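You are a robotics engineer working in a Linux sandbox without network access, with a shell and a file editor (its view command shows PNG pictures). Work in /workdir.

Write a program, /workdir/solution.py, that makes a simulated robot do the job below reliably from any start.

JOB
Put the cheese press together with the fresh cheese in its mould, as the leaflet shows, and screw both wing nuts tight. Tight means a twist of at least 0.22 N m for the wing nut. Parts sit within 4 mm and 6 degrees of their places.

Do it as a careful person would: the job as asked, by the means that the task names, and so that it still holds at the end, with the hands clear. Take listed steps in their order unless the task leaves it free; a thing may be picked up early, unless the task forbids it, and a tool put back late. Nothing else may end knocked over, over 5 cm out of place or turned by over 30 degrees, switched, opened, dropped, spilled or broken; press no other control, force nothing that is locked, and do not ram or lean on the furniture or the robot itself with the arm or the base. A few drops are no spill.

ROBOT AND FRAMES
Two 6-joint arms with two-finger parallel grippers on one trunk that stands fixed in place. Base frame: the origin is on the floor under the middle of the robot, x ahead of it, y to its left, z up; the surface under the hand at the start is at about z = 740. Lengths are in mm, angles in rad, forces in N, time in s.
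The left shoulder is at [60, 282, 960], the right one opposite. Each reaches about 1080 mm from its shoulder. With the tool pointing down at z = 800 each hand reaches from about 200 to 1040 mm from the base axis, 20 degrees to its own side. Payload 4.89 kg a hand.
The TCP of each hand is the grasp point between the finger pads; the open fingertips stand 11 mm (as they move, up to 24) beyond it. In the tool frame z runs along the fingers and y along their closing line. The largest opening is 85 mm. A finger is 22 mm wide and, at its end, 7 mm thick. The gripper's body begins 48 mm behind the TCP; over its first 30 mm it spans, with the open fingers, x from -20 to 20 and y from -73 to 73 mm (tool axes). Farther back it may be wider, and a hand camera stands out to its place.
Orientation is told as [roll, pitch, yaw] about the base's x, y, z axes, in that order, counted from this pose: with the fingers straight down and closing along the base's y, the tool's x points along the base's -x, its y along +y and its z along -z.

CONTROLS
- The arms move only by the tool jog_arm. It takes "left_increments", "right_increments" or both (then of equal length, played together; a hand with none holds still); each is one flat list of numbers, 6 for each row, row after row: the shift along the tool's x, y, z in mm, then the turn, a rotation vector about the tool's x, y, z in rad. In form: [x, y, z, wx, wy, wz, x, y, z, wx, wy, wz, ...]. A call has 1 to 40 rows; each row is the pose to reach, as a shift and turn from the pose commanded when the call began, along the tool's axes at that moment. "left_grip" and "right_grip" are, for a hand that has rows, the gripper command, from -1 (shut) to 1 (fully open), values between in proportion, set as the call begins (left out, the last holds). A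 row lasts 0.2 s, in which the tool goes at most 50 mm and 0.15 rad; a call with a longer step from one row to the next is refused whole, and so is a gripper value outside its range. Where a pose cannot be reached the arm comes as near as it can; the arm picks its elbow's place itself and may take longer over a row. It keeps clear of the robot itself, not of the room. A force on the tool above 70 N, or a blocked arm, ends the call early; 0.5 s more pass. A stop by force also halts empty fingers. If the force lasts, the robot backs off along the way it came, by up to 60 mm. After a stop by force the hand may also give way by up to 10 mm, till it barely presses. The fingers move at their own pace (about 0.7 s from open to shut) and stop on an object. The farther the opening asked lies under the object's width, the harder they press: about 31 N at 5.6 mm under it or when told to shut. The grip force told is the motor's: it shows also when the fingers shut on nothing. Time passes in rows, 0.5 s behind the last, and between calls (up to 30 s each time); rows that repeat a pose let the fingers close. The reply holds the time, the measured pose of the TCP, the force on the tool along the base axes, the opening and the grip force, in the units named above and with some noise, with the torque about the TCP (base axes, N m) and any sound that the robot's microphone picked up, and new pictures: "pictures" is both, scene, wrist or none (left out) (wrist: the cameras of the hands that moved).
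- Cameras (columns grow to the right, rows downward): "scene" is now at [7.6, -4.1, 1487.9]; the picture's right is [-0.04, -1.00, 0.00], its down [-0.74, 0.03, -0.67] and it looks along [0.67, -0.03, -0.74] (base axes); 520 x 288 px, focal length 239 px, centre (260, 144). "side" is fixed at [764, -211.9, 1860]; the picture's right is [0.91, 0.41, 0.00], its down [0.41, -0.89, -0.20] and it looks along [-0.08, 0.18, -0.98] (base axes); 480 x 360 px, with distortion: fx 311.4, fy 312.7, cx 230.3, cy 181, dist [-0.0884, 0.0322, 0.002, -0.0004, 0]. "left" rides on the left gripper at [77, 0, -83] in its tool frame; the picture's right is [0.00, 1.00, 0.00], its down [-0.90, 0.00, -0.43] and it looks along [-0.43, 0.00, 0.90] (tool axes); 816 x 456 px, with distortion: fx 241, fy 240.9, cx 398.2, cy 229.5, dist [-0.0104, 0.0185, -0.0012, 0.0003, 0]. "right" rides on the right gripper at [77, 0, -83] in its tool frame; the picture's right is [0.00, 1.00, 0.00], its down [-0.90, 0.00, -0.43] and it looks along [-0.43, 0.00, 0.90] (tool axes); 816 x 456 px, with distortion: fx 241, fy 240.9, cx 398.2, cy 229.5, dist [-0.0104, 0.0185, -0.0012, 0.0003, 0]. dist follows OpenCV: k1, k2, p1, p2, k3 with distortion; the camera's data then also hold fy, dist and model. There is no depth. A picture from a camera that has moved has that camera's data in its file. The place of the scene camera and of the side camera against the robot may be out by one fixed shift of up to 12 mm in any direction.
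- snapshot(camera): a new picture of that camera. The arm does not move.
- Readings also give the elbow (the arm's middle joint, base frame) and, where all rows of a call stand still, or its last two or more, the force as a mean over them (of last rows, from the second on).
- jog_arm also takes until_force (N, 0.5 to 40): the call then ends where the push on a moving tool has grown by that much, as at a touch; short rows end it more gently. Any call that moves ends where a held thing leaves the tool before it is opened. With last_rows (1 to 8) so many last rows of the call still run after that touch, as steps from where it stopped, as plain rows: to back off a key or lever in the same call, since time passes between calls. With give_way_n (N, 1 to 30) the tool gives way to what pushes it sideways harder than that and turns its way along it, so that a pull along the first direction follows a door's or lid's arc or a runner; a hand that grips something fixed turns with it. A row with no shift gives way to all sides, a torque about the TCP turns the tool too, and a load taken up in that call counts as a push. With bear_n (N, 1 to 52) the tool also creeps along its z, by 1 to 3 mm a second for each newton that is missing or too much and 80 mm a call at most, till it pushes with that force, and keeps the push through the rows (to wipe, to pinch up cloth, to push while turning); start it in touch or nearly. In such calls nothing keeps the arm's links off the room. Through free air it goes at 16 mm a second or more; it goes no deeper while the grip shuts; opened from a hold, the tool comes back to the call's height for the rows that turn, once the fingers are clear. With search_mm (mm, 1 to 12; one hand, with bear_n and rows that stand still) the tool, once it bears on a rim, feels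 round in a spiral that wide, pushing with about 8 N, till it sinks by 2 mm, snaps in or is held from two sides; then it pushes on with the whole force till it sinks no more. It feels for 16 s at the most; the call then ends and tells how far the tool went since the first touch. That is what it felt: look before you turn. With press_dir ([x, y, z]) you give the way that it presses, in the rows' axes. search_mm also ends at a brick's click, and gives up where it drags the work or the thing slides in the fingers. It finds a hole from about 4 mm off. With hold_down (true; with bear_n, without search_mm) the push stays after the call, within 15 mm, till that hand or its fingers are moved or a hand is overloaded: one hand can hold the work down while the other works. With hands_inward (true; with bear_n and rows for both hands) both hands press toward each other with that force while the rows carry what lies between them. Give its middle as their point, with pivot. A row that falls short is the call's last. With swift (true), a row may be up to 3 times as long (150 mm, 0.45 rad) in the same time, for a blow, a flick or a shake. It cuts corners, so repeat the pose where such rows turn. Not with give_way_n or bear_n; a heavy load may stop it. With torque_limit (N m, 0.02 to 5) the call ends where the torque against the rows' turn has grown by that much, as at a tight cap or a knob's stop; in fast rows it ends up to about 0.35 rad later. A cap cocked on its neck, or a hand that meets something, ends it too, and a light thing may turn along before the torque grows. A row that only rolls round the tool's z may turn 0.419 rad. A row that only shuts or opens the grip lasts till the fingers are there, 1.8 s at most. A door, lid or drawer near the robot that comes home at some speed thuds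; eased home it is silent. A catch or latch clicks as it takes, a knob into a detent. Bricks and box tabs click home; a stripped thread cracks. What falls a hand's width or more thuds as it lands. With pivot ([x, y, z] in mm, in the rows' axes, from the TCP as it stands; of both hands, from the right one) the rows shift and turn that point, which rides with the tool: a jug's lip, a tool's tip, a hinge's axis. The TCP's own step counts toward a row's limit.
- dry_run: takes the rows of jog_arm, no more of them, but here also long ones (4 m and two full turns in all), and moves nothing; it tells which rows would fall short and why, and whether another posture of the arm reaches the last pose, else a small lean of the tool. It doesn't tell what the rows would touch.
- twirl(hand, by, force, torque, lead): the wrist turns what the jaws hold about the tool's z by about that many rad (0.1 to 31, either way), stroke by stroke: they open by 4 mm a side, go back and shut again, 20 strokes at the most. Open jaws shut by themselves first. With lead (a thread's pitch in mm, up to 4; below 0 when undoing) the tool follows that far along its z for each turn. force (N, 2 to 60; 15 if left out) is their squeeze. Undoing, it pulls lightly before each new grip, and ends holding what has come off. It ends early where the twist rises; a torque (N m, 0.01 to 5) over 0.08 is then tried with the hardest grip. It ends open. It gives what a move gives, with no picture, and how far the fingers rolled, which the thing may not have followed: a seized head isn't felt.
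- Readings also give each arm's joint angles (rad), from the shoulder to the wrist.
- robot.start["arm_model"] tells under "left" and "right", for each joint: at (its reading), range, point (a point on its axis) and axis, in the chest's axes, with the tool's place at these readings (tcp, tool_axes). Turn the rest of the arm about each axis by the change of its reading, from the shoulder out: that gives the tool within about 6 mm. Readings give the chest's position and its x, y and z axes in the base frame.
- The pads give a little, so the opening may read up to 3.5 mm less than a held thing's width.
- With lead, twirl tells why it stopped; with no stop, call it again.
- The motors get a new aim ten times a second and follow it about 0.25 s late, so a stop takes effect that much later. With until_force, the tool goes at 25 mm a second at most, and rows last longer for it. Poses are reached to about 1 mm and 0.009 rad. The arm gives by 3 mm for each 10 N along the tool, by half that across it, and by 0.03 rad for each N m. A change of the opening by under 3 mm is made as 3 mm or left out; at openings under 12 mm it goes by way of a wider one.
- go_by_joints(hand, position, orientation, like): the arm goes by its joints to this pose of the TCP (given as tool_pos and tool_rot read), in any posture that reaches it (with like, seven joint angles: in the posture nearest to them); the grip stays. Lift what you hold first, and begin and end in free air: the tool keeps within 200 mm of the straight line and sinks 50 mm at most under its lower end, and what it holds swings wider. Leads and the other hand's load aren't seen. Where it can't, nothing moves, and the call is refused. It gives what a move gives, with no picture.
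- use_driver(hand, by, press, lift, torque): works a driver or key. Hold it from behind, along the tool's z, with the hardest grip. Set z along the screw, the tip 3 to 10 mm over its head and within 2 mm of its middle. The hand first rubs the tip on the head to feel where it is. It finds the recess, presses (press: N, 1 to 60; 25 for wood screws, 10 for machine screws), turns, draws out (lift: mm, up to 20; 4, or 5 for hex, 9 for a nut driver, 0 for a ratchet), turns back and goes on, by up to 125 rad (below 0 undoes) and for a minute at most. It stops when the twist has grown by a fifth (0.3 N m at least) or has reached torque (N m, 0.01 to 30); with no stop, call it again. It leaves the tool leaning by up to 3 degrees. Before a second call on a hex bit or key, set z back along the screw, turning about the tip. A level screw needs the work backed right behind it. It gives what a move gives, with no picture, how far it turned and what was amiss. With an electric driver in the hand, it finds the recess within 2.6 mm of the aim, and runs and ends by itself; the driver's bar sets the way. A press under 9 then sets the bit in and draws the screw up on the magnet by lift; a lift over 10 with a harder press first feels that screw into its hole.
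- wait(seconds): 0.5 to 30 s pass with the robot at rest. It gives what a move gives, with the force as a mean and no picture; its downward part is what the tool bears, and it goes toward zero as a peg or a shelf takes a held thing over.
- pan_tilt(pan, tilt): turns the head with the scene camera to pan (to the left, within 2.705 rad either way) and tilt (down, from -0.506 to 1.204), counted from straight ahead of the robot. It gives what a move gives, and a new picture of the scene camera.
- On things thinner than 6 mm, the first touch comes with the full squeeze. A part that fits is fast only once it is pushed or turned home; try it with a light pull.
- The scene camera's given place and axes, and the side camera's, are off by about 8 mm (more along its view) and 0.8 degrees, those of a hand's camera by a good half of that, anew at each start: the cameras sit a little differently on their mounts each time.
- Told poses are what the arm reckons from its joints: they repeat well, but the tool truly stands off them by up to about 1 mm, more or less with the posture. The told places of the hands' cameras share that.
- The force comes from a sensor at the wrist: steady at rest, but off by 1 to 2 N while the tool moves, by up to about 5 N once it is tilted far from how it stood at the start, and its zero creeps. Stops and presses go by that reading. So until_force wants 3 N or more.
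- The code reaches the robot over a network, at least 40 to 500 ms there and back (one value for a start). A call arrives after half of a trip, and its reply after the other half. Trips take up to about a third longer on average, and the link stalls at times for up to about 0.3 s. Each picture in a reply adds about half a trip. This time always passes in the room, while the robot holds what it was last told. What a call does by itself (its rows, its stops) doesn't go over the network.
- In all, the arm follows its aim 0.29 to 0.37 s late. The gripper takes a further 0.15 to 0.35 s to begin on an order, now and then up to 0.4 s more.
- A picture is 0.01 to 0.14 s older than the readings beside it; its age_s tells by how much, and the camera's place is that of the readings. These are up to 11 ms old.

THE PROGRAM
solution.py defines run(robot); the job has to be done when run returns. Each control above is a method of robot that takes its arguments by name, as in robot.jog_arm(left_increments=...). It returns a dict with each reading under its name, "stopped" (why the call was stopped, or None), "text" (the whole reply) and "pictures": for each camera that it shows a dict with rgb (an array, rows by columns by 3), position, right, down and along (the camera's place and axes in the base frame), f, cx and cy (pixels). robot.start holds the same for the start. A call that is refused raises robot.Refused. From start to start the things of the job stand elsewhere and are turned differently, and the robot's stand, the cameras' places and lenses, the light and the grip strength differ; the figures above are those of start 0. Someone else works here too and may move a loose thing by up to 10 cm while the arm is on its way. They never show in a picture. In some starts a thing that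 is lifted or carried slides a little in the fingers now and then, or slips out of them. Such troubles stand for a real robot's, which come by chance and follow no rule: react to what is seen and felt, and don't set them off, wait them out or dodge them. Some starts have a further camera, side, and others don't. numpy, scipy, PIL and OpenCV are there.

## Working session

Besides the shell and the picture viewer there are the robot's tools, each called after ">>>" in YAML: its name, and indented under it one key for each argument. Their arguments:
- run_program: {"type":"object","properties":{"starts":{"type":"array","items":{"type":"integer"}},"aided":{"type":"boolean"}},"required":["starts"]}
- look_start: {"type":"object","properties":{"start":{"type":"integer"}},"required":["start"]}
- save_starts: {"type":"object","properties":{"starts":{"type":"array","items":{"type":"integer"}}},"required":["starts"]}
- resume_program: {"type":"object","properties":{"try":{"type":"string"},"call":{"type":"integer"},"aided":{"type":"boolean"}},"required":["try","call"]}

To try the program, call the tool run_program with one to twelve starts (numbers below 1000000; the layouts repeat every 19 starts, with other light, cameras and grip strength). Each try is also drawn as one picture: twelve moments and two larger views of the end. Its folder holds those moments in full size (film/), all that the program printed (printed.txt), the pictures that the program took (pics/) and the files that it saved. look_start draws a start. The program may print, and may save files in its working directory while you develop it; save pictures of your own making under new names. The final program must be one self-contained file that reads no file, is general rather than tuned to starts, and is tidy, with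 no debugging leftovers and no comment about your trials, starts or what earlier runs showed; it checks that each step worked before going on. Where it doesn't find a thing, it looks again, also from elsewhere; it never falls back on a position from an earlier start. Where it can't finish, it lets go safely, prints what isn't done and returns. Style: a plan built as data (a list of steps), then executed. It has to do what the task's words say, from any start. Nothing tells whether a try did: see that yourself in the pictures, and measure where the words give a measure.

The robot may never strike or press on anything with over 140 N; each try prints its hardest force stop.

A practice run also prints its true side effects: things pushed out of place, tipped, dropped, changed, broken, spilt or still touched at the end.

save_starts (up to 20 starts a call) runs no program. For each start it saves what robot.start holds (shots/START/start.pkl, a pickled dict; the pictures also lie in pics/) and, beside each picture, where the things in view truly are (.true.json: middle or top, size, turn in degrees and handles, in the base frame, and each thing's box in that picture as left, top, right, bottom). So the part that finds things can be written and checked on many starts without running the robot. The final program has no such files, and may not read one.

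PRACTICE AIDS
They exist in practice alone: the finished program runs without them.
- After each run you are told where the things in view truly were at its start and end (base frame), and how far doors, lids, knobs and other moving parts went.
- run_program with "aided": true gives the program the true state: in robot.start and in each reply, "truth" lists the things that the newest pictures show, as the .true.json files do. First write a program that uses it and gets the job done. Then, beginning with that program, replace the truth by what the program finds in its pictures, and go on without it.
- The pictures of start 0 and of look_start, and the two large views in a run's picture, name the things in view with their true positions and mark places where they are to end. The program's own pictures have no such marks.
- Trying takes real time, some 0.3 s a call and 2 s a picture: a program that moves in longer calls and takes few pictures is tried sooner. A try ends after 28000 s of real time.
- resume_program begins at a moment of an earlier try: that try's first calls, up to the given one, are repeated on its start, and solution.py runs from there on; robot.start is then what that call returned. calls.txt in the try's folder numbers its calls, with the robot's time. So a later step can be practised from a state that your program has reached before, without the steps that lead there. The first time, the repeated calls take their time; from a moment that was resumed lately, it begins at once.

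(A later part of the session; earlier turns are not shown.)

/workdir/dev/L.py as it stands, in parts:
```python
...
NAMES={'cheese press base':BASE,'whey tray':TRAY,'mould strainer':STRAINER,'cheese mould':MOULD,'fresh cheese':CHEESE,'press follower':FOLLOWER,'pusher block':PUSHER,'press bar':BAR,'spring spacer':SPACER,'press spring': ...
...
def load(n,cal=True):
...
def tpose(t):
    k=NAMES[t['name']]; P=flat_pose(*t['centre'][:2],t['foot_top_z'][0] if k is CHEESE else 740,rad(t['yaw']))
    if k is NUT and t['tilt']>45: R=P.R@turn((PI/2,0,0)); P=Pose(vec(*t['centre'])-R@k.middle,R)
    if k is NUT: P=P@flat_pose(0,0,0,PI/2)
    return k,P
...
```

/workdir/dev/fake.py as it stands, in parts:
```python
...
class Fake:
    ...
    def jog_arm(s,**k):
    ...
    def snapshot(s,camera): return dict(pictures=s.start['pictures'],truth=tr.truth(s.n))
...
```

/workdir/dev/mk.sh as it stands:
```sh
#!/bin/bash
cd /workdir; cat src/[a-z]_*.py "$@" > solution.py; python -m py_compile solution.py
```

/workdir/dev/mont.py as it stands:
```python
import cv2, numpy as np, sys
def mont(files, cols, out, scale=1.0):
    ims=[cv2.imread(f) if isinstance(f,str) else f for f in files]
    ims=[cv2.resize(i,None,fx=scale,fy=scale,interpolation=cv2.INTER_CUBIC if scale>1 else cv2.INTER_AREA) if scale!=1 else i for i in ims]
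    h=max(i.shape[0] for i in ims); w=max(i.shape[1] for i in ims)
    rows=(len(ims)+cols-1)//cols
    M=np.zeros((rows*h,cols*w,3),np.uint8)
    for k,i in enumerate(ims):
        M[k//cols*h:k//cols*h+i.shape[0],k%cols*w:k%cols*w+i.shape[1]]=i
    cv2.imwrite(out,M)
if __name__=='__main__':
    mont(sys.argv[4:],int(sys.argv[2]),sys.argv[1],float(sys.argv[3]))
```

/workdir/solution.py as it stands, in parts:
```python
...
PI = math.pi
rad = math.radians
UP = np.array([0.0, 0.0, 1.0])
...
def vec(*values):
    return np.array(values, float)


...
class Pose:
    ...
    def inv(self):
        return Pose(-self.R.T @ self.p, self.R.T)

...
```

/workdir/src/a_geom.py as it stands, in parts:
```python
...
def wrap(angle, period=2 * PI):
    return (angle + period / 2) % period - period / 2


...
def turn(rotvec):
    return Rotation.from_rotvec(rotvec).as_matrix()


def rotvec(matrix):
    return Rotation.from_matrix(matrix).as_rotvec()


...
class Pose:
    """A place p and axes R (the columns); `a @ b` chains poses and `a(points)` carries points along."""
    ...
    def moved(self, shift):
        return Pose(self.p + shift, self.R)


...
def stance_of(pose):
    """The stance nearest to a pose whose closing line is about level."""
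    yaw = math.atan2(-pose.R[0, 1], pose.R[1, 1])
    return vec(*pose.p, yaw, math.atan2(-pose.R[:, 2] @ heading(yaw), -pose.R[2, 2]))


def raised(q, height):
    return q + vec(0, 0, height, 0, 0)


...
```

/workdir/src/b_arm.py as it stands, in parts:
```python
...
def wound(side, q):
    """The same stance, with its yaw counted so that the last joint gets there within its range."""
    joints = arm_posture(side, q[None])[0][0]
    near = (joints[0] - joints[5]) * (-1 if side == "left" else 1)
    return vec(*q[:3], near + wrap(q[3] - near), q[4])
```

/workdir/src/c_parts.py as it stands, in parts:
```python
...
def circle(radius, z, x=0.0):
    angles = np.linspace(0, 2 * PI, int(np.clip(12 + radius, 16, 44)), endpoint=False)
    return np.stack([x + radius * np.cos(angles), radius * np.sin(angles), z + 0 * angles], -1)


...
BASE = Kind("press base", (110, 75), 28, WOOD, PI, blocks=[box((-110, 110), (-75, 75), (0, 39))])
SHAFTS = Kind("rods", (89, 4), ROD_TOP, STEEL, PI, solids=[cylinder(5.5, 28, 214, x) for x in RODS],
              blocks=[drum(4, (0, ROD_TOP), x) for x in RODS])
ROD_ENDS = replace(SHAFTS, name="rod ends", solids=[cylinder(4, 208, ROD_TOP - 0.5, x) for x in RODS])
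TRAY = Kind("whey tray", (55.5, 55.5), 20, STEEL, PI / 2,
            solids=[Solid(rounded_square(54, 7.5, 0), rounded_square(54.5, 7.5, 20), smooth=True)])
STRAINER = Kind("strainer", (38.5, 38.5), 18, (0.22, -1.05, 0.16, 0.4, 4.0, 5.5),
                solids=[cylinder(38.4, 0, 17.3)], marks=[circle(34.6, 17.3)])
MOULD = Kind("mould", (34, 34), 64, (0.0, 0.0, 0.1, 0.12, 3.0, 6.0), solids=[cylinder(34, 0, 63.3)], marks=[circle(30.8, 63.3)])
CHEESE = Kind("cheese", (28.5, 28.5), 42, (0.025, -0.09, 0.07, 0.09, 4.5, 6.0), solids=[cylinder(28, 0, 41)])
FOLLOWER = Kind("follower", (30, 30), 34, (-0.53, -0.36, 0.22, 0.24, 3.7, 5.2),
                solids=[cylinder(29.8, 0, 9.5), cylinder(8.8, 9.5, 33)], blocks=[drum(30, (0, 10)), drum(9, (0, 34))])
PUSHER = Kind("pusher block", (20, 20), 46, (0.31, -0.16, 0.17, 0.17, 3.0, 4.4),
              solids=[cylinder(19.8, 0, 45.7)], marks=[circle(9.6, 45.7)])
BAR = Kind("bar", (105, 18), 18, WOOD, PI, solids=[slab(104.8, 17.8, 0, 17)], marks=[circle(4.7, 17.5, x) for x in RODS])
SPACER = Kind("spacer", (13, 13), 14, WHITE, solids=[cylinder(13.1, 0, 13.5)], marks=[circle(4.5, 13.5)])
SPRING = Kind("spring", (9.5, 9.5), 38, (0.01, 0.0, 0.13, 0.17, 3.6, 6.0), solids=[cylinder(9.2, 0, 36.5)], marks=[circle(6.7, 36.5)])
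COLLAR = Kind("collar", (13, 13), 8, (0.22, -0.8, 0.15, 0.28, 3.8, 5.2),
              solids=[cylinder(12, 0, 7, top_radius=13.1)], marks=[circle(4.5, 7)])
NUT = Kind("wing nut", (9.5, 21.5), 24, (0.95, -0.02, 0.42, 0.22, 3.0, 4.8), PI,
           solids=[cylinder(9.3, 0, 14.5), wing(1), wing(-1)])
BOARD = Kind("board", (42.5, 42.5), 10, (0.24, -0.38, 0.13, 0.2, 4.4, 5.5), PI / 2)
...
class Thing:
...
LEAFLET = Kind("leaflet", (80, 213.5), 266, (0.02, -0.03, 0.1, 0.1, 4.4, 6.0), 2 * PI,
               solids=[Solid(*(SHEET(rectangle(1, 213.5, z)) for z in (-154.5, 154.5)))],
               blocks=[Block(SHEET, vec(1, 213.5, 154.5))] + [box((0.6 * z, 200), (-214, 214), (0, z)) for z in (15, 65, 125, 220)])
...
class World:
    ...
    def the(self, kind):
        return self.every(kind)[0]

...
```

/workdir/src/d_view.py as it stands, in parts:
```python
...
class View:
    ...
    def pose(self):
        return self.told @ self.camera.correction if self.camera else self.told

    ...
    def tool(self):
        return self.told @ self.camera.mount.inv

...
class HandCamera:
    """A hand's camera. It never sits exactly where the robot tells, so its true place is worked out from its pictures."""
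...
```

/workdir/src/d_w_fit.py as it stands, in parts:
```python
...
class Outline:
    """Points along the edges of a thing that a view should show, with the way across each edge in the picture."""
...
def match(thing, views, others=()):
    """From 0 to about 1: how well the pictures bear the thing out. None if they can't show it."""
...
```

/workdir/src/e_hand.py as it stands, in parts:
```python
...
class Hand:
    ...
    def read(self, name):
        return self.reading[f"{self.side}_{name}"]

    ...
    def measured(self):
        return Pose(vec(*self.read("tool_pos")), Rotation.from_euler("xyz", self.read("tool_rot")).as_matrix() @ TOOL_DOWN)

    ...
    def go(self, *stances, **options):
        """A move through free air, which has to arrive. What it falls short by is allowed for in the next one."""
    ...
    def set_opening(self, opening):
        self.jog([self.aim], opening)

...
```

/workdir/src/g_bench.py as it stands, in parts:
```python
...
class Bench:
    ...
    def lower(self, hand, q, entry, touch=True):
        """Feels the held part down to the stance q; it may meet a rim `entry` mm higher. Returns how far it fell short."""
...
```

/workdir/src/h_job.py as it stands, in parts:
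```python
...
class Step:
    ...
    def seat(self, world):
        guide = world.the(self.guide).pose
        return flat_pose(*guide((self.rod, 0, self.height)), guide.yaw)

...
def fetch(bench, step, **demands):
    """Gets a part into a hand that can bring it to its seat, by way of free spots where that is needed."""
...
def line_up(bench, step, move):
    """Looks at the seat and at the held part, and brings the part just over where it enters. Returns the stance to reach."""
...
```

```bash
cd /workdir; cat > dev/hook.py <<'E'


# ======== development only
import pickle, builtins, traceback, time as _time
np.set_printoptions(precision=1,suppress=True,linewidth=200)
_S=dict(t=0,truth=[],n=0,looks=[],bench=None)
def log(*a): open("log.txt","a").write(f"[{_S['t']:.0f}|{_S['n']}] "+" ".join(map(str,a))+"\n")
def print(*a):
    log(*a)
    if not str(a[0])[0].isdigit(): builtins.print(f"[{_S['t']:.0f}]",*a)
_NAMES={'cheese press base':BASE,'whey tray':TRAY,'mould strainer':STRAINER,'cheese mould':MOULD,'fresh cheese':CHEESE,'press follower':FOLLOWER,'pusher block':PUSHER,'press bar':BAR,'spring spacer':SPACER,'press spring':SPRING,'brass collar':COLLAR,'wing nut':NUT}
def _err(t):
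    k=BASE if t.kind is ROD_ENDS else t.kind
    c=[x for x in _S['truth'] if _NAMES.get(x['name']) is k]
    if not c: return ''
    x=min(c,key=lambda x:np.linalg.norm(t.centre-x['centre'])); e=t.centre-x['centre']
    if k is BASE: e[2]=t.pose.p[2]-740
    return f"err {e} tilt {math.degrees(t.pose.lean):.1f}/{x['tilt']}"+(f" dyaw {math.degrees(wrap(t.pose.yaw-rad(x['yaw']),PI/2)):.1f}" if k.symmetry else '')
class _Robot:
    def __init__(s,r): s.r=r; s.start=r.start; s.Refused=r.Refused
    def __getattr__(s,name):
        def f(**k):
            r=getattr(s.r,name)(**k); _S['n']+=1; _S['t']=r.get('time_s',_S['t'])
            if r.get('truth') and r.get('pictures'): _S['truth']=r['truth']
            if name!='snapshot':
                side='left' if 'left_increments' in k or k.get('hand')=='left' else 'right'; F=vec(*r[side+'_force'])
                odd=[l for l in r['text'].split('\n') if not l.startswith(('left_','right_','time_s','chest','head','stopped'))]
                if r['stopped'] and "row's line" not in r['stopped'] or name!='jog_arm' or np.linalg.norm(F)>9 or odd or {'bear_n','torque_limit'}&set(k):
                    log('   >',name,{a:b for a,b in k.items() if 'incr' not in a and a!='press_dir'},'pos',vec(*r[side+'_tool_pos']),'F',F,'T',[round(x,3) for x in r[side+'_torque']],'w',r[side+'_gripper_width'],r['stopped'] or '',' '.join(odd)[:300])
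            return r
        return f
def _wrap(owner,name,after):
    g=globals(); old=getattr(owner,name) if owner else g[name]
    def new(*a,**k):
        r=old(*a,**k); after(r,*a,**k); return r
    setattr(owner,name,new) if owner else g.__setitem__(name,new)
def _P(p): return None if p is None else (p.p,p.R)
def _after_look(v,h):
    _S['looks'].append(dict(n=_S['n'],side=h.side,w=h.width,truth=_S['truth'],table=_P(h.world.table),things=[(t.kind.name,_P(t.pose),t.fitted) for t in h.world.things],held=h.thing and (h.thing.kind.name,_P(h.gripped),_P(h.hold))))
    if h.thing:
        m=h.thing.kind.middle; l=v.load; v.load=None; q=match(l,[v]); v.load=l
        log('  held',h.thing.kind.name,'shift',h.hold(m)-h.gripped(m),'turn',np.degrees(rotvec(h.hold.R@h.gripped.R.T)),f'q {q or 0:.2f}',_err(l),'w',h.width)
_wrap(Hand,'look',_after_look)
_wrap(Bench,'refit',lambda r,b,t,*a:log('  refit',t.kind.name,'shift',r[0].centre-t.centre,'q',[round(float(x),2) for x in r[1]],_err(r[0])))
_wrap(Bench,'lower',lambda r,b,h,q,*a,**k:log(f'  lower short {r:.1f} F',vec(*h.read('force')),'off',h.measured.p-q[:3],'stop' if h.reading['stopped'] else ''))
_wrap(Bench,'grip',lambda r,b,t,m:log('  gripped',t.kind.name,m.hand.side,'w',m.hand.width,'f',m.hand.read('grip_force'),'at',m.hand.q,'place',m.place,f'merit {m.merit:.0f}'))
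_wrap(Bench,'hunt',lambda r,b,*a:log('  hunted',r.kind.name,r.centre,_err(r)))
_wrap(Bench,'survey',lambda r,b:(_S.update(bench=b),log('surveyed',b.world.table.p,[k.name for k,*_ in b.lost],[(h.camera.correction.p,h.camera.gains) for h in b.hands])))
def _after_confirm(r,b,step,h,t):
    B=b.world.the(BASE).pose; log('  seated',t.kind.name,'in base frame',B.inv(t.pose.p)-(step.rod,0,0),f'yaw {math.degrees(wrap(t.pose.yaw-B.yaw,PI/2)):.1f}' if t.kind.symmetry else '')
_wrap(None,'confirm',_after_confirm)
_run=run
def run(robot):
    t0=_time.time()
    try: _run(_Robot(robot))
    except Exception: builtins.print(traceback.format_exc()); log(traceback.format_exc())
    b=_S['bench']; log('real',round(_time.time()-t0),'cpu',round(_time.process_time()))
    pickle.dump(dict(looks=_S['looks'],cams=b and {h.side:(_P(h.camera.mount),_P(h.camera.correction),h.camera.gains) for h in b.hands}),open('looks.pkl','wb'))
E
cat > dev/x1.py <<'E'

def _roll(hand,by,sink=0.0,**k):
    n=max(1,math.ceil(abs(by)/(0.4 if not k else 0.2))); a=hand.aim
    poses=[a@Pose(UP*sink*i/n,turn(UP*by*i/n)) for i in range(1,n+1)]
    rows=[[0,0,sink*i/n,0,0,by*i/n] for i in range(1,n+1)]+[[0,0,sink,0,0,by]]
    hand.reading=hand.robot.jog_arm(**{hand.side+'_increments':[float(v) for r in rows for v in r]},**k)
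    hand.aim=hand.measured if hand.reading['stopped'] or 'bear_n' in k else poses[-1]; hand.q=wound(hand.side,stance_of(hand.aim))
    return hand.reading['stopped']
def _state(hand,tag):
    r=hand.robot.snapshot(camera=hand.side)
    log(tag,'j7',hand.read('joint angles')[-1] if hand.side+'_joint angles' in hand.reading else [k for k in hand.reading if 'joint' in k],'tcp',hand.measured.p,'F',vec(*hand.read('force')),'T',hand.read('torque'),'w',hand.width,[(t['name'][-4:],t['centre'],t['yaw'],t['tilt']) for t in r.get('truth',[]) if t['name'] in('wing nut','cheese press base','brass collar','press bar') and t['centre'][2]>800])
def start_nut(bench,step):
    move=fetch(bench,step,sweep=PI); hand=move.hand; thing=hand.thing
    q=line_up(bench,step,move); bench.lower(hand,q,step.entry); _state(hand,'on tip')
    _roll(hand,3.1,bear_n=4); _state(hand,'rolled')
    z=hand.q[2]; st=hand.move(raised(hand.q,3),step=.7,until_force=3); _state(hand,f'pull {st} {hand.measured.p[2]-z:.1f}')
    hand.go(vec(*hand.q[:2],z,*hand.q[3:])); hand.thing=None
    if step.rod<0:
        for i in range(7):
            hand.reading=hand.robot.twirl(hand=hand.side,by=31,lead=1.25,torque=0.06); hand.aim=hand.measured; hand.q=wound(hand.side,stance_of(hand.aim)); _state(hand,'twirled')
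            if 'twist' in hand.reading['text'] and i>1: break
    else:
        for i in range(80):
            hand.set_opening(52); _roll(hand,-PI); hand.set_opening(38); w=hand.width; F=vec(*hand.read('force'))
            st=_roll(hand,PI,.625,torque_limit=0.3); log('stroke',i,w,F)
            if i%6==0 or st: _state(hand,'stroke')
            if st: break
    hand.set_opening(56); hand.go(raised(hand.q,30)); thing.pose=step.seat(bench.world).moved(-UP*21); thing.fitted=True; bench.world.things.append(thing)
def tighten(bench,step): pass
PLAN=[replace(s,action=globals()[s.action.__name__]) for s in PLAN]
E
dev/mk.sh dev/hook.py dev/x1.py
```

```text
(no output)
```

>>> run_program:
  starts: [38,40,48]
  aided: true

```text
start 38: the program ran to its end; ended at 1044 s after 463 calls; force stops 0; side effects: none; picture: runs/021_start38/film.png
truly, at the start (base frame, mm): cheese press base middle [656.0, 26.0, 858.0], turned -92.0 degrees; whey tray middle [510.0, 240.0, 750.0], turned 108.0 degrees; mould strainer middle [557.0, 424.0, 749.0], turned 1.0 degrees; cheese mould middle [779.0, 424.0, 772.0], turned -50.0 degrees; fresh cheese middle [634.0, 234.0, 768.0], turned 109.0 degrees; press follower middle [821.0, 142.0, 757.0], turned -160.0 degrees; pusher block middle [526.0, -291.0, 763.0], turned -12.0 degrees; press bar middle [506.0, -84.0, 749.0], turned 83.0 degrees; spring spacer middle [649.0, -256.0, 747.0], turned -176.0 degrees; press spring middle [602.0, -129.0, 759.0], turned -169.0 degrees; brass collar middle [518.0, -394.0, 744.0], turned -38.0 degrees; spring spacer middle [605.0, -449.0, 747.0], turned 38.0 degrees; press spring middle [787.0, -9.0, 759.0], turned 156.0 degrees; brass collar middle [522.0, -466.0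, 744.0], turned -50.0 degrees; wing nut middle [586.0, -186.0, 749.0], turned 87.0 degrees; wing nut middle [636.0, -323.0, 749.0], turned -37.0 degrees
truly, at the end (base frame, mm): cheese press base middle [658.0, 26.0, 858.0], turned -92.0 degrees; whey tray middle [657.0, 26.0, 781.0], turned 88.0 degrees; mould strainer middle [656.0, 26.0, 784.0], turned 1.0 degrees; cheese mould middle [656.0, 26.0, 812.0], turned -50.0 degrees; fresh cheese middle [656.0, 28.0, 801.0], turned 68.0 degrees; press follower middle [821.0, 142.0, 757.0], turned -160.0 degrees; pusher block middle [526.0, -291.0, 763.0], turned -12.0 degrees; press bar middle [506.0, -84.0, 749.0], turned 83.0 degrees; spring spacer middle [649.0, -256.0, 747.0], turned -176.0 degrees; press spring middle [602.0, -129.0, 759.0], turned -169.0 degrees; brass collar middle [518.0, -394.0, 744.0], turned -38.0 degrees; spring spacer middle [605.0, -449.0, 747.0], turned 38.0 degrees; press spring middle [787.0, -9.0, 759.0], turned 156.0 degrees; brass collar middle [522.0, -466.0, 744.0], turned -50.0 degrees; wing nut middle [586.0, -186.0, 749.0], turned 87.0 degrees; wing nut middle [636.0, -323.0, 749.0], turned -37.0 degrees
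[237]   trouble: the cheese is not to be seen in its seat
[392]   trouble: the cheese is nowhere to be seen
[554]   trouble: the cheese is nowhere to be seen
[715]   trouble: the cheese is nowhere to be seen
[877]   trouble: the cheese is nowhere to be seen
[1038]   trouble: the cheese is nowhere to be seen
[1040] Not done: put the cheese into the mould; lay the follower on the cheese; set the pusher block over the follower's knob; slide the bar down both rods; slide a spacer onto a rod; slide a spacer onto a rod; slide a spring onto a rod; slide a spring onto a rod; slide a collar onto a rod; slide a collar onto a rod; screw a wing nut down a rod; screw a wing nut down a rod; tighten both wing nuts.

start 40: the program ran to its end; ended at 1019 s after 359 calls; force stops 0; side effects: none; picture: runs/021_start40/film.png
truly, at the start (base frame, mm): cheese press base middle [739.0, -9.0, 858.0], turned 1.0 degrees; whey tray middle [589.0, 250.0, 750.0], turned -80.0 degrees; mould strainer middle [560.0, 378.0, 749.0], turned -107.0 degrees; cheese mould middle [773.0, 358.0, 772.0], turned -37.0 degrees; fresh cheese middle [771.0, 131.0, 768.0], turned 119.0 degrees; press follower middle [888.0, 326.0, 757.0], turned 34.0 degrees; pusher block middle [682.0, -265.0, 763.0], turned -62.0 degrees; press bar middle [527.0, -243.0, 749.0], turned 83.0 degrees; spring spacer middle [663.0, -133.0, 747.0], turned 140.0 degrees; press spring middle [560.0, -107.0, 759.0], turned -163.0 degrees; brass collar middle [620.0, -405.0, 744.0], turned -85.0 degrees; spring spacer middle [549.0, 11.0, 747.0], turned -145.0 degrees; press spring middle [569.0, -404.0, 759.0], turned 114.0 degrees; brass collar middle [684.0, -408.0, 744.0], turned -148.0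 degrees; wing nut middle [696.0, -454.0, 749.0], turned -178.0 degrees; wing nut middle [591.0, -511.0, 749.0], turned -41.0 degrees
truly, at the end (base frame, mm): cheese press base middle [714.0, -2.0, 858.0], turned 3.0 degrees; whey tray middle [706.0, -4.0, 785.0], turned -87.0 degrees; mould strainer middle [630.0, 194.0, 749.0], turned -101.0 degrees; cheese mould middle [773.0, 358.0, 772.0], turned -37.0 degrees; fresh cheese middle [771.0, 131.0, 768.0], turned 119.0 degrees; press follower middle [888.0, 326.0, 757.0], turned 34.0 degrees; pusher block middle [682.0, -265.0, 763.0], turned -62.0 degrees; press bar middle [527.0, -243.0, 749.0], turned 83.0 degrees; spring spacer middle [663.0, -133.0, 747.0], turned 140.0 degrees; press spring middle [560.0, -107.0, 759.0], turned -163.0 degrees; brass collar middle [620.0, -405.0, 744.0], turned -85.0 degrees; spring spacer middle [549.0, 11.0, 747.0], turned -145.0 degrees; press spring middle [569.0, -404.0, 759.0], turned 114.0 degrees; brass collar middle [684.0, -408.0, 744.0], turned -148.0 degrees; wing nut middle [696.0, -454.0, 749.0], turned -178.0 degrees; wing nut middle [591.0, -511.0, 749.0], turned -41.0 degrees
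[115]   trouble: a rod is out of reach
[320]   trouble: the strainer won't go into its seat
[457]   trouble: the strainer won't go into its seat
[593]   trouble: the strainer won't go into its seat
[729]   trouble: the strainer won't go into its seat
[864]   trouble: the strainer won't go into its seat
[998]   trouble: the strainer won't go into its seat
[1015] Not done: set the strainer into the tray; stand the mould in the strainer; put the cheese into the mould; lay the follower on the cheese; set the pusher block over the follower's knob; slide the bar down both rods; slide a spacer onto a rod; slide a spacer onto a rod; slide a spring onto a rod; slide a spring onto a rod; slide a collar onto a rod; slide a collar onto a rod; screw a wing nut down a rod; screw a wing nut down a rod; tighten both wing nuts.

start 48: the program ran to its end; ended at 1060 s after 473 calls; force stops 0; side effects: none; picture: runs/021_start48/film.png
truly, at the start (base frame, mm): cheese press base middle [594.0, -82.0, 858.0], turned 170.0 degrees; whey tray middle [542.0, 90.0, 750.0], turned 176.0 degrees; mould strainer middle [522.0, 276.0, 749.0], turned 165.0 degrees; cheese mould middle [692.0, 321.0, 772.0], turned -47.0 degrees; fresh cheese middle [699.0, 62.0, 761.0], turned 180.0 degrees; press follower middle [816.0, 310.0, 757.0], turned -63.0 degrees; pusher block middle [829.0, -30.0, 763.0], turned -42.0 degrees; press bar middle [512.0, -345.0, 749.0], turned -94.0 degrees; spring spacer middle [573.0, -208.0, 747.0], turned -128.0 degrees; press spring middle [633.0, -409.0, 759.0], turned -124.0 degrees; brass collar middle [636.0, -219.0, 744.0], turned 36.0 degrees; spring spacer middle [627.0, -365.0, 747.0], turned -178.0 degrees; press spring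 middle [589.0, -446.0, 759.0], turned 137.0 degrees; brass collar middle [604.0, -307.0, 744.0], turned -126.0 degrees; wing nut middle [532.0, -552.0, 749.0], turned -46.0 degrees; wing nut middle [613.0, -580.0, 749.0], turned 94.0 degrees
truly, at the end (base frame, mm): cheese press base middle [594.0, -82.0, 858.0], turned 170.0 degrees; whey tray middle [593.0, -81.0, 781.0], turned 170.0 degrees; mould strainer middle [594.0, -79.0, 784.0], turned 165.0 degrees; cheese mould middle [594.0, -79.0, 812.0], turned -47.0 degrees; fresh cheese middle [596.0, -77.0, 801.0], turned -179.0 degrees; press follower middle [816.0, 310.0, 757.0], turned -63.0 degrees; pusher block middle [829.0, -30.0, 763.0], turned -42.0 degrees; press bar middle [512.0, -345.0, 749.0], turned -94.0 degrees; spring spacer middle [573.0, -208.0, 747.0], turned -128.0 degrees; press spring middle [633.0, -409.0, 759.0], turned -124.0 degrees; brass collar middle [636.0, -219.0, 744.0], turned 36.0 degrees; spring spacer middle [627.0, -365.0, 747.0], turned -178.0 degrees; press spring middle [589.0, -446.0, 759.0], turned 137.0 degrees; brass collar middle [604.0, -307.0, 744.0], turned -126.0 degrees; wing nut middle [532.0, -552.0, 749.0], turned -46.0 degrees; wing nut middle [613.0, -580.0, 749.0], turned 94.0 degrees
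[186]   trouble: it has slipped out of the fingers
[310]   trouble: the cheese is not to be seen in its seat
[477]   trouble: the cheese is nowhere to be seen
[621]   trouble: the cheese is nowhere to be seen
[765]   trouble: the cheese is nowhere to be seen
[909]   trouble: the cheese is nowhere to be seen
[1052]   trouble: the cheese is nowhere to be seen
[1055] Not done: put the cheese into the mould; lay the follower on the cheese; set the pusher block over the follower's knob; slide the bar down both rods; slide a spacer onto a rod; slide a spacer onto a rod; slide a spring onto a rod; slide a spring onto a rod; slide a collar onto a rod; slide a collar onto a rod; screw a wing nut down a rod; screw a wing nut down a rod; tighten both wing nuts.
```

```bash
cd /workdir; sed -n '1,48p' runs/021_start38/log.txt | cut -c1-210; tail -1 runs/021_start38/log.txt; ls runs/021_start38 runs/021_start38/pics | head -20
```

```text
[2|1]    > jog_arm {} pos [ 613.8  196.1 1094.5] F [ 0.1 -0.3  0. ] T [0.04, 0.01, 0.01] w 85.1  left joints allow a turn about the tool's z of: [3.142, -2.793]
[3|2]    > jog_arm {} pos [ 666.8 -277.4 1060.2] F [0.4 0.1 0. ] T [-0.02, 0.04, -0.02] w 85.1  right joints allow a turn about the tool's z of: [2.967, -2.967]
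[6|3]    > jog_arm {} pos [ 360.1 -279.8 1130.3] F [ 1.1 -0.1 -0.2] T [0.03, 0.17, -0.02] w 85.1  right joints allow a turn about the tool's z of: [2.967, -2.967]
[8|4]    > jog_arm {} pos [ 679.6  370.2 1059.9] F [ 0.   0.5 -0.2] T [-0.07, 0.0, 0.01] w 85.1  left joints allow a turn about the tool's z of: [2.793, -3.142]
[12|6]    > jog_arm {} pos [ 620.4  229.8 1059.6] F [0.  1.1 0. ] T [-0.15, 0.0, 0.01] w 85.1  left joints allow a turn about the tool's z of: [4.712, -1.396]
[15|8]    > jog_arm {} pos [ 620.2  229.9 1060.7] F [0.5 0.1 0. ] T [-0.01, 0.08, 0.0] w 85.1  left joints allow a turn about the tool's z of: [3.142, -2.967]
[19|10]    > jog_arm {} pos [ 620.3  230.  1059.8] F [-0.6  1.3 -0.1] T [-0.18, -0.08, 0.01] w 85.1  left joints allow a turn about the tool's z of: [1.571, -4.538]
[22|12]    > jog_arm {} pos [ 620.3  230.4 1059.6] F [-0.2  0.3  0. ] T [-0.04, -0.01, 0.01] w 85.1  left joints allow a turn about the tool's z of: [0.349, -5.76]
[26|14]    > jog_arm {} pos [ 599.9  200.2 1100.3] F [ 0.  -1.2 -0.9] T [0.2, 0.03, -0.07] w 85.1  left joints allow a turn about the tool's z of: [2.793, -3.316]
[29|16]    > jog_arm {} pos [ 720.    20.5 1060.1] F [ 0.1  0.1 -0.6] T [0.0, 0.04, 0.0] w 85.1  left joints allow a turn about the tool's z of: [3.316, -2.618]
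[34|18]    > jog_arm {} pos [ 360.   429.5 1129.5] F [ 0.7  0.  -0.2] T [0.0, 0.1, 0.01] w 85.1  left joints allow a turn about the tool's z of: [2.443, -3.491]
[38|19]    > jog_arm {} pos [ 639.7 -290.1 1059.9] F [ 0.3  0.4 -0.7] T [-0.04, 0.09, 0.0] w 85.1  right joints allow a turn about the tool's z of: [2.967, -2.967]
[41|21]    > jog_arm {} pos [ 620.3 -229.8 1059.5] F [ 0.3 -0.2 -0.2] T [0.02, 0.04, 0.0] w 85.1  right joints allow a turn about the tool's z of: [1.396, -4.712]
[44|23]    > jog_arm {} pos [ 620.2 -229.5 1059.6] F [ 1.  -0.5  0.4] T [0.11, 0.14, 0.0] w 85.1  right joints allow a turn about the tool's z of: [2.967, -3.142]
[48|25]    > jog_arm {} pos [ 619.8 -230.1 1060. ] F [ 0.5 -0.2  0.1] T [0.04, 0.05, 0.0] w 85.1  right joints allow a turn about the tool's z of: [4.538, -1.571]
[51|27]    > jog_arm {} pos [ 619.8 -229.9 1060.2] F [ 0.2 -0.1  0.3] T [0.03, 0.03, -0.01] w 85.1  right joints allow a turn about the tool's z of: [5.76, -0.349]
[56|29]    > jog_arm {} pos [ 600.3 -200.4 1099.8] F [-0.3  0.2 -0.8] T [-0.01, -0.01, 0.03] w 85.1  right joints allow a turn about the tool's z of: [3.316, -2.618]
[58|31]    > jog_arm {} pos [ 719.6  -19.4 1060.3] F [-0.4  0.  -0.4] T [0.03, -0.06, 0.01] w 85.1  right joints allow a turn about the tool's z of: [2.618, -3.316]
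[58|32] surveyed [658.5 -14.5 741.1] [] [(array([-4. ,  5. ,  2.1]), array([1. , 0.9, 1. ])), (array([-0.3, -0.5, -5.8]), array([1.2, 1.1, 1.2]))]
[58|32] 1. see that the base stands within reach
[58|32] 2. set the whey tray between the pins of the base
[77|33]    > jog_arm {'right_grip': -0.5129411764705882} pos [ 719.8  -19.8 1060.3] F [ 0.  -0.2 -0.6] T [0.05, 0.02, 0.0] w 20.4  right joints allow a turn about the tool's z of: [2.618, -3.316]
[82|34]    > jog_arm {} pos [437.8 285.1 838.2] F [ 0.2 -0.7 -0.2] T [0.14, 0.0, -0.01] w 20.4  right joints allow a turn about the tool's z of: [4.014, -1.92]
[84|36]    > jog_arm {} pos [458.6 223.1 816.5] F [-0.1  0.   0. ] T [0.02, -0.02, -0.01] w 20.4  right joints allow a turn about the tool's z of: [4.014, -1.92]
[84|37]   refit whey tray shift [-2.  -1.4  0.8] q [1.2, 0.87] err [-2.4 -0.8  2.6] tilt 0.0/0 dyaw 0.3
[85|38]    > jog_arm {} pos [455.8 222.1 804.5] F [ 0.4 -0.2  0.6] T [0.06, 0.04, -0.01] w 20.4  right joints allow a turn about the tool's z of: [4.014, -1.92]
[87|39]    > jog_arm {'until_force': 6} pos [456.2 222.1 775.2] F [0.1 0.1 0.7] T [0.01, 0.01, 0.01] w 20.4  right joints allow a turn about the tool's z of: [4.014, -1.92]
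[88|40]    > jog_arm {'right_grip': -1.0} pos [456.2 222.1 775.2] F [0.3 0.5 0.1] T [-0.06, -0.01, 0.02] w 2.8  right joints allow a turn about the tool's z of: [4.014, -1.92]
[88|40]   gripped whey tray right w 2.8 f 32.8 at [455.8 222.  775.7   1.9   0. ] place [600.5  28.7 805.2   1.5   0. ] merit 2
[90|41]    > jog_arm {} pos [455.7 221.7 805.5] F [ 0.3  0.1 -1.6] T [-0.02, 0.11, -0.03] w 2.8  right joints allow a turn about the tool's z of: [4.014, -1.92]
[95|42]    > jog_arm {} pos [536.6  42.3 860.2] F [ 0.1 -0.4 -0.9] T [0.1, 0.08, 0.01] w 2.8  right joints allow a turn about the tool's z of: [4.014, -2.094]
[95|43]   held whey tray shift [-4.3  0.7  2. ] turn [0.  0.6 0.2] q 0.83 err [-1.1  3.5  1.3] tilt 0.3/1 dyaw 0.1 w 2.8
[97|44]    > jog_arm {} pos [600.1  28.3 838.7] F [ 0.4  0.2 -1.3] T [-0.01, 0.13, 0.0] w 2.8  right joints allow a turn about the tool's z of: [4.014, -1.92]
[97|45]   held whey tray shift [-4.4  0.7  2.1] turn [-0.1  0.9  0.2] q 0.88 err [-1.1  3.2  1.3] tilt 0.6/1 dyaw -0.5 w 2.8
[97|45]   refit press base shift [-0.1 -0.2  0.5] q [0.79, 0.98] err [-1.1  0.4  1.5] tilt 0.0/0 dyaw -0.2
[97|45]   refit press base shift [-0.  0.  0.] q [0.79, 0.98] err [-1.2  0.4  1.5] tilt 0.0/0 dyaw -0.2
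[99|46]    > jog_arm {} pos [601.   23.4 825.6] F [ 0.1  0.  -1.3] T [0.03, 0.08, 0.01] w 2.8  right joints allow a turn about the tool's z of: [4.014, -1.92]
[100|47]    > jog_arm {} pos [600.9  23.3 820.9] F [ 0.3 -0.3 -1.2] T [0.05, 0.1, 0.0] w 2.8  right joints allow a turn about the tool's z of: [4.014, -1.92]
[102|48]    > jog_arm {'until_force': 4} pos [601.1  23.7 813.7] F [ 0.6  0.2 -0.5] T [-0.03, 0.09, -0.01] w 2.8 stopped in row 9 (right hand): the force on the tool changed by as much as was asked; the command
[102|48]   lower short 6.5 F [ 0.6  0.2 -0.5] off [0.1 0.3 6.5] stop
[119|49]    > jog_arm {'bear_n': 5, 'search_mm': 3.5} pos [603.   26.4 805.7] F [ 0.6 -0.3  0.2] T [0.15, 0.06, 0.0] w 2.8 stopped in row 2 (right hand): it sank and bears again, or is held from two sides; the 
[120|50]    > jog_arm {'until_force': 4} pos [603.1  26.8 807. ] F [ 0.3 -0.6  1.3] T [0.13, 0.05, 0.0] w 2.8 stopped in row 2 (right hand): the force on the tool changed by as much as was asked; the commanded 
[120|50]   lower short -0.2 F [ 0.3 -0.6  1.3] off [ 0.1  0.4 -0.2] stop
[122|51]    > jog_arm {'right_grip': -0.6541176470588235} pos [603.1  26.9 807. ] F [0.4 0.  0.3] T [0.02, 0.04, -0.01] w 14.8  right joints allow a turn about the tool's z of: [4.014, -1.92]
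[123|52]    > jog_arm {} pos [603.1  26.9 843.1] F [ 0.3 -0.2 -0.7] T [0.04, 0.03, 0.0] w 14.8  right joints allow a turn about the tool's z of: [4.014, -1.92]
[125|53]    > jog_arm {'right_grip': 1.0} pos [602.8  26.4 842.9] F [ 0.6 -0.2  0.1] T [0.06, 0.08, 0.0] w 84.8  right joints allow a turn about the tool's z of: [4.014, -1.92]
[126|55]    > jog_arm {} pos [554.2  69.3 865.5] F [ 0.5 -0.1 -0.2] T [0.05, 0.06, 0.01] w 84.8  right joints allow a turn about the tool's z of: [4.014, -2.094]
[126|56]   refit press base shift [ 2.3 -0.4  0.1] q [0.87, 0.66] err [-0.9  0.   1.7] tilt 0.0/0 dyaw -0.4
[1044|463] real 893 cpu 71
runs/021_start38:
calls.txt
film
film.png
log.txt
looks.pkl
pics
printed.txt
solution.py

runs/021_start38/pics:
000_left.json
000_left.png
000_right.json
000_right.png
000_scene.json
000_scene.png
000_side.json
000_side.png
006_left.json
```

```bash
cd /workdir; sed -n '1,38p' runs/021_start40/log.txt | cut -c1-250; echo; grep -n -A22 "3. set" runs/021_start48/log.txt | cut -c1-220
```

```text
[2|1]    > jog_arm {} pos [ 550.3  106.7 1059.9] F [0. 0. 0.] T [0.0, 0.0, -0.01] w 85.2  left joints allow a turn about the tool's z of: [3.316, -2.618]
[3|2]    > jog_arm {} pos [ 625.3 -397.4 1059.9] F [-0.1  0.1 -0.5] T [0.0, 0.0, 0.0] w 85.2  right joints allow a turn about the tool's z of: [3.142, -2.793]
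[6|3]    > jog_arm {} pos [ 360.1 -380.  1129.4] F [ 0.1  0.  -0.2] T [0.0, 0.02, -0.01] w 85.2  right joints allow a turn about the tool's z of: [3.316, -2.618]
[10|4]    > jog_arm {} pos [ 734.6  309.9 1059.9] F [-0.4  0.3 -1. ] T [-0.03, -0.02, 0.02] w 85.2  left joints allow a turn about the tool's z of: [2.967, -2.967]
[14|6]    > jog_arm {} pos [ 675.2  170.1 1060.1] F [ 0.5  0.8 -0.1] T [-0.1, 0.07, 0.01] w 85.2  left joints allow a turn about the tool's z of: [4.712, -1.222]
[18|8]    > jog_arm {} pos [ 675.1  170.3 1060.2] F [ 0.6  0.5 -0.4] T [-0.06, 0.09, 0.0] w 85.2  left joints allow a turn about the tool's z of: [3.142, -2.793]
[22|10]    > jog_arm {} pos [ 675.   170.4 1060.2] F [ 0.5  0.3 -0.5] T [-0.03, 0.08, 0.01] w 85.2  left joints allow a turn about the tool's z of: [1.571, -4.363]
[26|12]    > jog_arm {} pos [ 674.8  169.7 1060.2] F [ 0.4 -0.1  0. ] T [0.02, 0.06, 0.0] w 85.2  left joints allow a turn about the tool's z of: [0.349, -5.585]
[32|14]    > jog_arm {} pos [ 655.1  140.3 1099.9] F [-0.4  0.3 -2.1] T [0.05, 0.08, 0.02] w 85.2  left joints allow a turn about the tool's z of: [2.793, -3.142]
[35|16]    > jog_arm {} pos [ 734.8   40.  1059.8] F [ 0.1  0.9 -0.8] T [-0.12, 0.05, 0.03] w 85.2  left joints allow a turn about the tool's z of: [3.316, -2.618]
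[41|18]    > jog_arm {} pos [ 360.1  429.9 1130.3] F [ 0.6  0.1 -0.2] T [-0.01, 0.08, 0.0] w 85.2  left joints allow a turn about the tool's z of: [2.443, -3.491]
[45|19]    > jog_arm {} pos [ 714.8 -390.  1060.2] F [-0.6  0.5  0.2] T [-0.08, -0.09, 0.02] w 85.2  right joints allow a turn about the tool's z of: [3.142, -2.793]
[50|21]    > jog_arm {} pos [ 675.4 -290.4 1060.1] F [ 0.  -0.4 -0.2] T [0.06, -0.02, 0.01] w 85.2  right joints allow a turn about the tool's z of: [1.396, -4.538]
[54|23]    > jog_arm {} pos [ 674.5 -290.4 1060.1] F [-0.2 -0.2 -0.1] T [0.03, -0.03, 0.01] w 85.2  right joints allow a turn about the tool's z of: [2.967, -2.967]
[58|25]    > jog_arm {} pos [ 674.9 -289.4 1059.9] F [ 0.1 -0.4 -0.5] T [0.06, 0.02, 0.0] w 85.2  right joints allow a turn about the tool's z of: [4.538, -1.396]
[62|27]    > jog_arm {} pos [ 675.2 -290.  1059.8] F [-0.1  0.1 -0.1] T [-0.02, -0.03, 0.0] w 85.2  right joints allow a turn about the tool's z of: [5.76, -0.175]
[67|29]    > jog_arm {} pos [ 655.  -260.1 1100.1] F [-0.2  0.8  1. ] T [-0.08, -0.1, 0.04] w 85.2  right joints allow a turn about the tool's z of: [3.316, -2.618]
[70|31]    > jog_arm {} pos [ 754.5 -119.7 1060.4] F [-0.1  0.1  0.2] T [-0.03, -0.02, -0.01] w 85.2  right joints allow a turn about the tool's z of: [2.793, -3.142]
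[70|32] surveyed [709.1 -65.1 739.4] [] [(array([ 4. , -2. ,  1.5]), array([1.1, 1.1, 1.1])), (array([-0.4,  1.9, -1.6]), array([1.1, 1.1, 1.1]))]
[70|32] 1. see that the base stands within reach
[94|33]    > jog_arm {} pos [ 360.  -380.  1129.4] F [ 0.2 -0.4 -0.5] T [0.05, 0.03, 0.0] w 85.2  right joints allow a turn about the tool's z of: [3.316, -2.618]
[95|34]    > jog_arm {'left_grip': 0.9058823529411764} pos [ 360.2  429.9 1130.2] F [ 0.5 -0.1 -0.2] T [0.02, 0.07, 0.0] w 81.2  left joints allow a turn about the tool's z of: [2.443, -3.491]
[100|35]    > jog_arm {} pos [737.  116.2 835.4] F [ 0.2  0.5 -0.3] T [-0.08, 0.04, 0.0] w 81.2  left joints allow a turn about the tool's z of: [4.887, -1.222]
[103|37]    > jog_arm {} pos [737.8  51.2 814.2] F [0.5 0.4 0. ] T [-0.05, 0.09, 0.01] w 81.2  left joints allow a turn about the tool's z of: [4.887, -1.047]
[103|38]   refit press base shift [-0.2  0.1 -0.5] q [0.85, 0.8] err [-0.5 -0.1 -1.9] tilt 0.0/0 dyaw 0.3
[105|39]    > jog_arm {} pos [737.   51.2 801.4] F [0.3 0.2 0.3] T [-0.03, 0.04, 0.01] w 81.2  left joints allow a turn about the tool's z of: [4.887, -1.047]
[107|40]    > jog_arm {'until_force': 6} pos [737.5  51.  788.8] F [0.2 0.2 0.5] T [-0.02, 0.03, 0.01] w 81.2  left joints allow a turn about the tool's z of: [4.887, -1.047]
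[109|41]    > jog_arm {'left_grip': 0.2941176470588236} pos [737.3  51.1 788.8] F [-1.8  0.4  1.1] T [0.02, -0.1, -0.02] w 66.0  left joints allow a turn about the tool's z of: [4.887, -1.047]
[109|41]   gripped press base left w 66.0 f 36.8 at [737.2  50.9 788.7   1.6   0. ] place [737.8  50.8 789.2   1.6   0. ] merit 3
[111|42]    > jog_arm {'until_force': 25} pos [719.7  46.6 788.4] F [ 2.4  2.3 -0.2] T [0.09, -0.39, 0.25] w 66.0  left joints allow a turn about the tool's z of: [4.887, -1.047]
[113|43]    > jog_arm {'left_grip': 0.7411764705882353} pos [718.4  45.8 788.4] F [ 1.   0.1 -0.1] T [0.0, 0.15, 0.01] w 74.4  left joints allow a turn about the tool's z of: [4.887, -1.047]
[115|44]    > jog_arm {} pos [718.4  45.8 833.7] F [ 0.3 -0.1 -1.1] T [0.02, 0.03, -0.01] w 74.4  left joints allow a turn about the tool's z of: [4.887, -1.047]
[115|45]   refit press base shift [0.6 0.4 0. ] q [0.85] err [-0.5  0.8 -1.9] tilt 0.0/0 dyaw -0.1
[115|45]   trouble: a rod is out of reach
[117|46]    > jog_arm {} pos [717.2  45.9 863.3] F [ 0.1 -0.1 -0.7] T [0.01, 0.01, -0.02] w 74.4  left joints allow a turn about the tool's z of: [4.887, -1.047]
[120|47]    > jog_arm {'left_grip': 0.9058823529411764} pos [717.2  46.  863.4] F [ 0.3 -0.1 -0.5] T [0.01, 0.04, -0.01] w 81.6  left joints allow a turn about the tool's z of: [4.887, -1.047]
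[122|48]    > jog_arm {} pos [717.3 111.4 835.7] F [ 0.6 -0.3  0.1] T [0.04, 0.08, 0.01] w 81.2  left joints allow a turn about the tool's z of: [4.887, -1.047]
[124|50]    > jog_arm {} pos [719.7  46.7 813.7] F [0.1 1.  0.1] T [-0.14, 0.03, 0.0] w 81.2  left joints allow a turn about the tool's z of: [4.887, -1.047]

49:[117|55] 3. set the strainer into the tray
50-[124|56]    > jog_arm {} pos [ 359.3  429.  1130.1] F [ 0.2 -0.1 -0.2] T [0.02, 0.03, 0.0] w 85.1  left joints allow a turn about the tool's z of: [2.443, -3.491]
51-[124|57]    > jog_arm {'right_grip': 1.0} pos [ 359.9 -429.3 1130.8] F [ 0.  -0.1  0.4] T [0.02, 0.0, 0.01] w 85.1  right joints allow a turn about the tool's z of: [3.491, -2.443]
52-[132|58]    > jog_arm {} pos [555.8 219.5 823.6] F [ 0.  -0.6 -0.2] T [0.07, 0.01, -0.01] w 85.1  right joints allow a turn about the tool's z of: [1.222, -4.712]
53-[134|60]    > jog_arm {} pos [522.3 275.6 801.6] F [ 0.5 -0.4  0.1] T [0.05, 0.05, 0.0] w 85.1  right joints allow a turn about the tool's z of: [1.047, -4.887]
54-[134|61]   refit strainer shift [ 0.3 -0.2  1.2] q [1.18, 1.14] err [ 0.6 -0.3  1.2] tilt 0.0/0
55-[136|62]    > jog_arm {} pos [523.8 275.8 790.7] F [-0.1 -0.3  0.6] T [0.05, -0.02, 0.0] w 85.1  right joints allow a turn about the tool's z of: [1.047, -4.887]
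56-[138|63]    > jog_arm {'until_force': 6} pos [522.8 275.9 763.1] F [ 0.6 -0.2  0.2] T [0.03, 0.09, 0.01] w 85.1  right joints allow a turn about the tool's z of: [1.047, -4.887]
57-[139|64]    > jog_arm {'right_grip': 0.5764705882352941} pos [522.8 275.9 763.3] F [0.6 0.  0.5] T [0.02, 0.08, 0.01] w 77.1  right joints allow a turn about the tool's z of: [1.047, -4.887]
58-[139|64]   gripped strainer right w 77.1 f 19.5 at [522.6 275.7 763.2  -1.    0. ] place [593.4 -80.  796.3  -1.    0. ] merit 3
59-[141|65]    > jog_arm {} pos [522.8 275.7 792.9] F [ 0.2 -0.5  0.5] T [0.07, 0.04, -0.01] w 77.1  right joints allow a turn about the tool's z of: [1.047, -4.887]
60-[145|66]    > jog_arm {} pos [615.1 -19.3 858.3] F [-0.1 -0.1 -0.2] T [0.01, 0.0, 0.0] w 77.1  right joints allow a turn about the tool's z of: [1.571, -4.538]
61-[145|67]   held strainer shift [ 0.5 -0.7  0. ] turn [-0.  -0.2 -0. ] q 0.98 err [ 0.5 -0.1  1.5] tilt 0.2/0 w 77.1
62-[147|68]    > jog_arm {} pos [593.3 -79.8 836.9] F [ 1.   0.1 -1.2] T [-0.03, 0.15, 0.0] w 77.1  right joints allow a turn about the tool's z of: [1.571, -4.363]
63-[147|69]   held strainer shift [ 0.5 -0.8  0.1] turn [ 0.1 -0.2  0. ] q 0.92 err [0.4 0.2 1.7] tilt 0.6/1 w 77.1
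64-[147|69]   refit press base shift [-0.5 -0.7  2.1] q [0.66, 0.99] err [ 0.9 -0.5  0.9] tilt 0.0/0 dyaw 0.3
65-[147|69]   refit whey tray shift [-0.8  0.2  1.1] q [0.58, 1.0] err [ 0.1  0.6 -0.5] tilt 0.0/4 dyaw 0.4
66-[149|70]    > jog_arm {} pos [592.9 -79.8 824.1] F [ 1.3 -0.2 -0.1] T [0.02, 0.2, 0.01] w 77.1  right joints allow a turn about the tool's z of: [1.571, -4.363]
67-[151|71]    > jog_arm {} pos [592.9 -80.8 819.8] F [0.4 0.1 0. ] T [-0.02, 0.05, 0.0] w 77.1  right joints allow a turn about the tool's z of: [1.571, -4.363]
68-[154|72]    > jog_arm {'until_force': 4} pos [593.3 -80.9 803.2] F [0.6 0.8 0.8] T [-0.09, 0.11, 0.0] w 77.1 stopped in row 13 (right hand): the force on the tool changed by as much as was asked; the commanded pose no
69-[154|72]   lower short 3.5 F [0.6 0.8 0.8] off [ 0.2 -0.4  3.5] stop
70-[158|73]    > jog_arm {'bear_n': 5, 'search_mm': 3.5} pos [594.1 -79.5 797.7] F [ 0.  -0.2  1.5] T [0.01, 0.04, 0.01] w 77.1 stopped in row 2 (right hand): it sank and bears again, or is held from two sides; the comma
71-[159|74]    > jog_arm {'until_force': 4} pos [594.2 -79.5 797.6] F [ 0.1 -0.5  3.2] T [0.01, 0.1, 0.01] w 77.1  right joints allow a turn about the tool's z of: [1.571, -4.363]
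```

```bash
cd /workdir; python - <<'E'
p='dev/hook.py'; s=open(p).read()
s=s.replace("if not l.startswith(('left_','right_',","if 'joints allow' not in l and not l.startswith(('left_','right_',")
s=s.replace("""if r['stopped'] and "row's line" not in r['stopped'] or""","""if r['stopped'] and 'as much as was asked' not in r['stopped'] or""")
open(p,'w').write(s)
E
cat > dev/R.py <<'E'
from L import *
import json
from PIL import Image
KN={k.name:k for k in list(NAMES.values())+[BOARD,LEAFLET,SHAFTS,ROD_ENDS]}
class Run:
    def __init__(s,name):
        s.d=glob.glob(f'/workdir/runs/{name}')[0]; D=pickle.load(open(s.d+'/looks.pkl','rb')); s.looks={l['n']:l for l in D['looks']}; s.cams={}
        for h,(m,c,g) in D['cams'].items():
            cam=HandCamera.__new__(HandCamera); cam.mount=Pose(*m); cam.correction=Pose(*c); cam.gains=g; s.cams[h]=cam
        s.files=sorted(glob.glob(s.d+'/pics/*.png'))
    def view(s,n):
        l=s.looks[n]; f=f"{s.d}/pics/{n:03d}_{l['side']}"; p=json.load(open(f+'.json')); p['rgb']=np.array(Image.open(f+'.png').convert('RGB'))
        v=s.cams[l['side']].view(p,l['w']); v.n=n; v.side=l['side']; v.truth=l['truth']; v.things=[Thing(KN[k],Pose(*P),fit) for k,P,fit in l['things']]; v.table=Pose(*l['table'])
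        v.held=l['held'] and (KN[l['held'][0]],Pose(*l['held'][1]),Pose(*l['held'][2]))
        if v.held: v.load=Thing(v.held[0],v.tool@v.held[2])
        return v
def draw(v,things,scale=1.5,box=None):
    im=v.rgb[:,:,::-1]; x0,y0,x1,y1=box or (0,0,816,456); im=cv2.resize(im[y0:y1,x0:x1],None,fx=scale,fy=scale,interpolation=cv2.INTER_CUBIC); load=v.load
    for t in things:
        v.load=None if t is load else load
        o=Outline(t,v,[x for x in v.things if x.kind is not t.kind and x.kind is not ROD_ENDS] if t is not load else (),4)
        for p,r in zip(o.pixels,o.rim):
            q=(p-(x0,y0)+.5)*scale-.5; cv2.circle(im,(int(q[0]*8),int(q[1]*8)),8,(0,255,0) if r else (255,0,255),-1,cv2.LINE_AA,3)
    v.load=load; cv2.putText(im,str(v.n),(4,16),0,.55,(0,255,255),1); return im
E
cd dev; grep -m1 -o "stopped in row 9.*" ../runs/021_start38/log.txt;  grep -m1 -o "stopped in row 2 (right hand): it sank.*" ../runs/021_start38/log.txt; cat > s1.py <<'E'
from R import *
r=Run('021_start38'); print(list(r.looks)[:30], r.files[4:8])
ims=[]
for n in (35,37):
    v=r.view(n); t=[Thing(*tpose(x)) for x in v.truth if x['name']=='whey tray']; ims.append(draw(v,t,1,(100,0,716,456)))
for n in (43,45):
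    v=r.view(n); ims.append(draw(v,[v.load],1,(100,0,716,456)))
cv2.imwrite('/workdir/v/a.png',np.vstack([np.hstack(ims[:2]),np.hstack(ims[2:])]))
E
python s1.py
```

```text
stopped in row 9 (right hand): the force on the tool changed by as much as was asked; the commanded pose now lies on the row's line, as far along as the tool got right joints allow a turn about the tool's z of: [4.014, -1.92]
stopped in row 2 (right hand): it sank and bears again, or is held from two sides; the commanded pose is now the measured one right joints allow a turn about the tool's z of: [4.014, -1.92] the right tool went since the first touch: [1.9, 2.5, -7.4]
[5, 7, 9, 11, 13, 15, 17, 20, 22, 24, 26, 28, 30, 32, 35, 37, 43, 45, 54, 56, 60, 62, 68, 70, 77, 79, 82, 84, 90, 92] ['/workdir/runs/021_start38/pics/006_left.png', '/workdir/runs/021_start38/pics/009_left.png', '/workdir/runs/021_start38/pics/011_left.png', '/workdir/runs/021_start38/pics/014_left.png']Traceback (most recent call last):
  File "/workdir/dev/s1.py", line 5, in <module>
    v=r.view(n); t=[Thing(*tpose(x)) for x in v.truth if x['name']=='whey tray']; ims.append(draw(v,t,1,(100,0,716,456)))
  File "/workdir/dev/R.py", line 12, in view
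    l=s.looks[n]; f=f"{s.d}/pics/{n:03d}_{l['side']}"; p=json.load(open(f+'.json')); p['rgb']=np.array(Image.open(f+'.png').convert('RGB'))
                                                                   ~~~~^^^^^^^^^^^
FileNotFoundError: [Errno 2] No such file or directory: '/workdir/runs/021_start38/pics/037_right.json'
```

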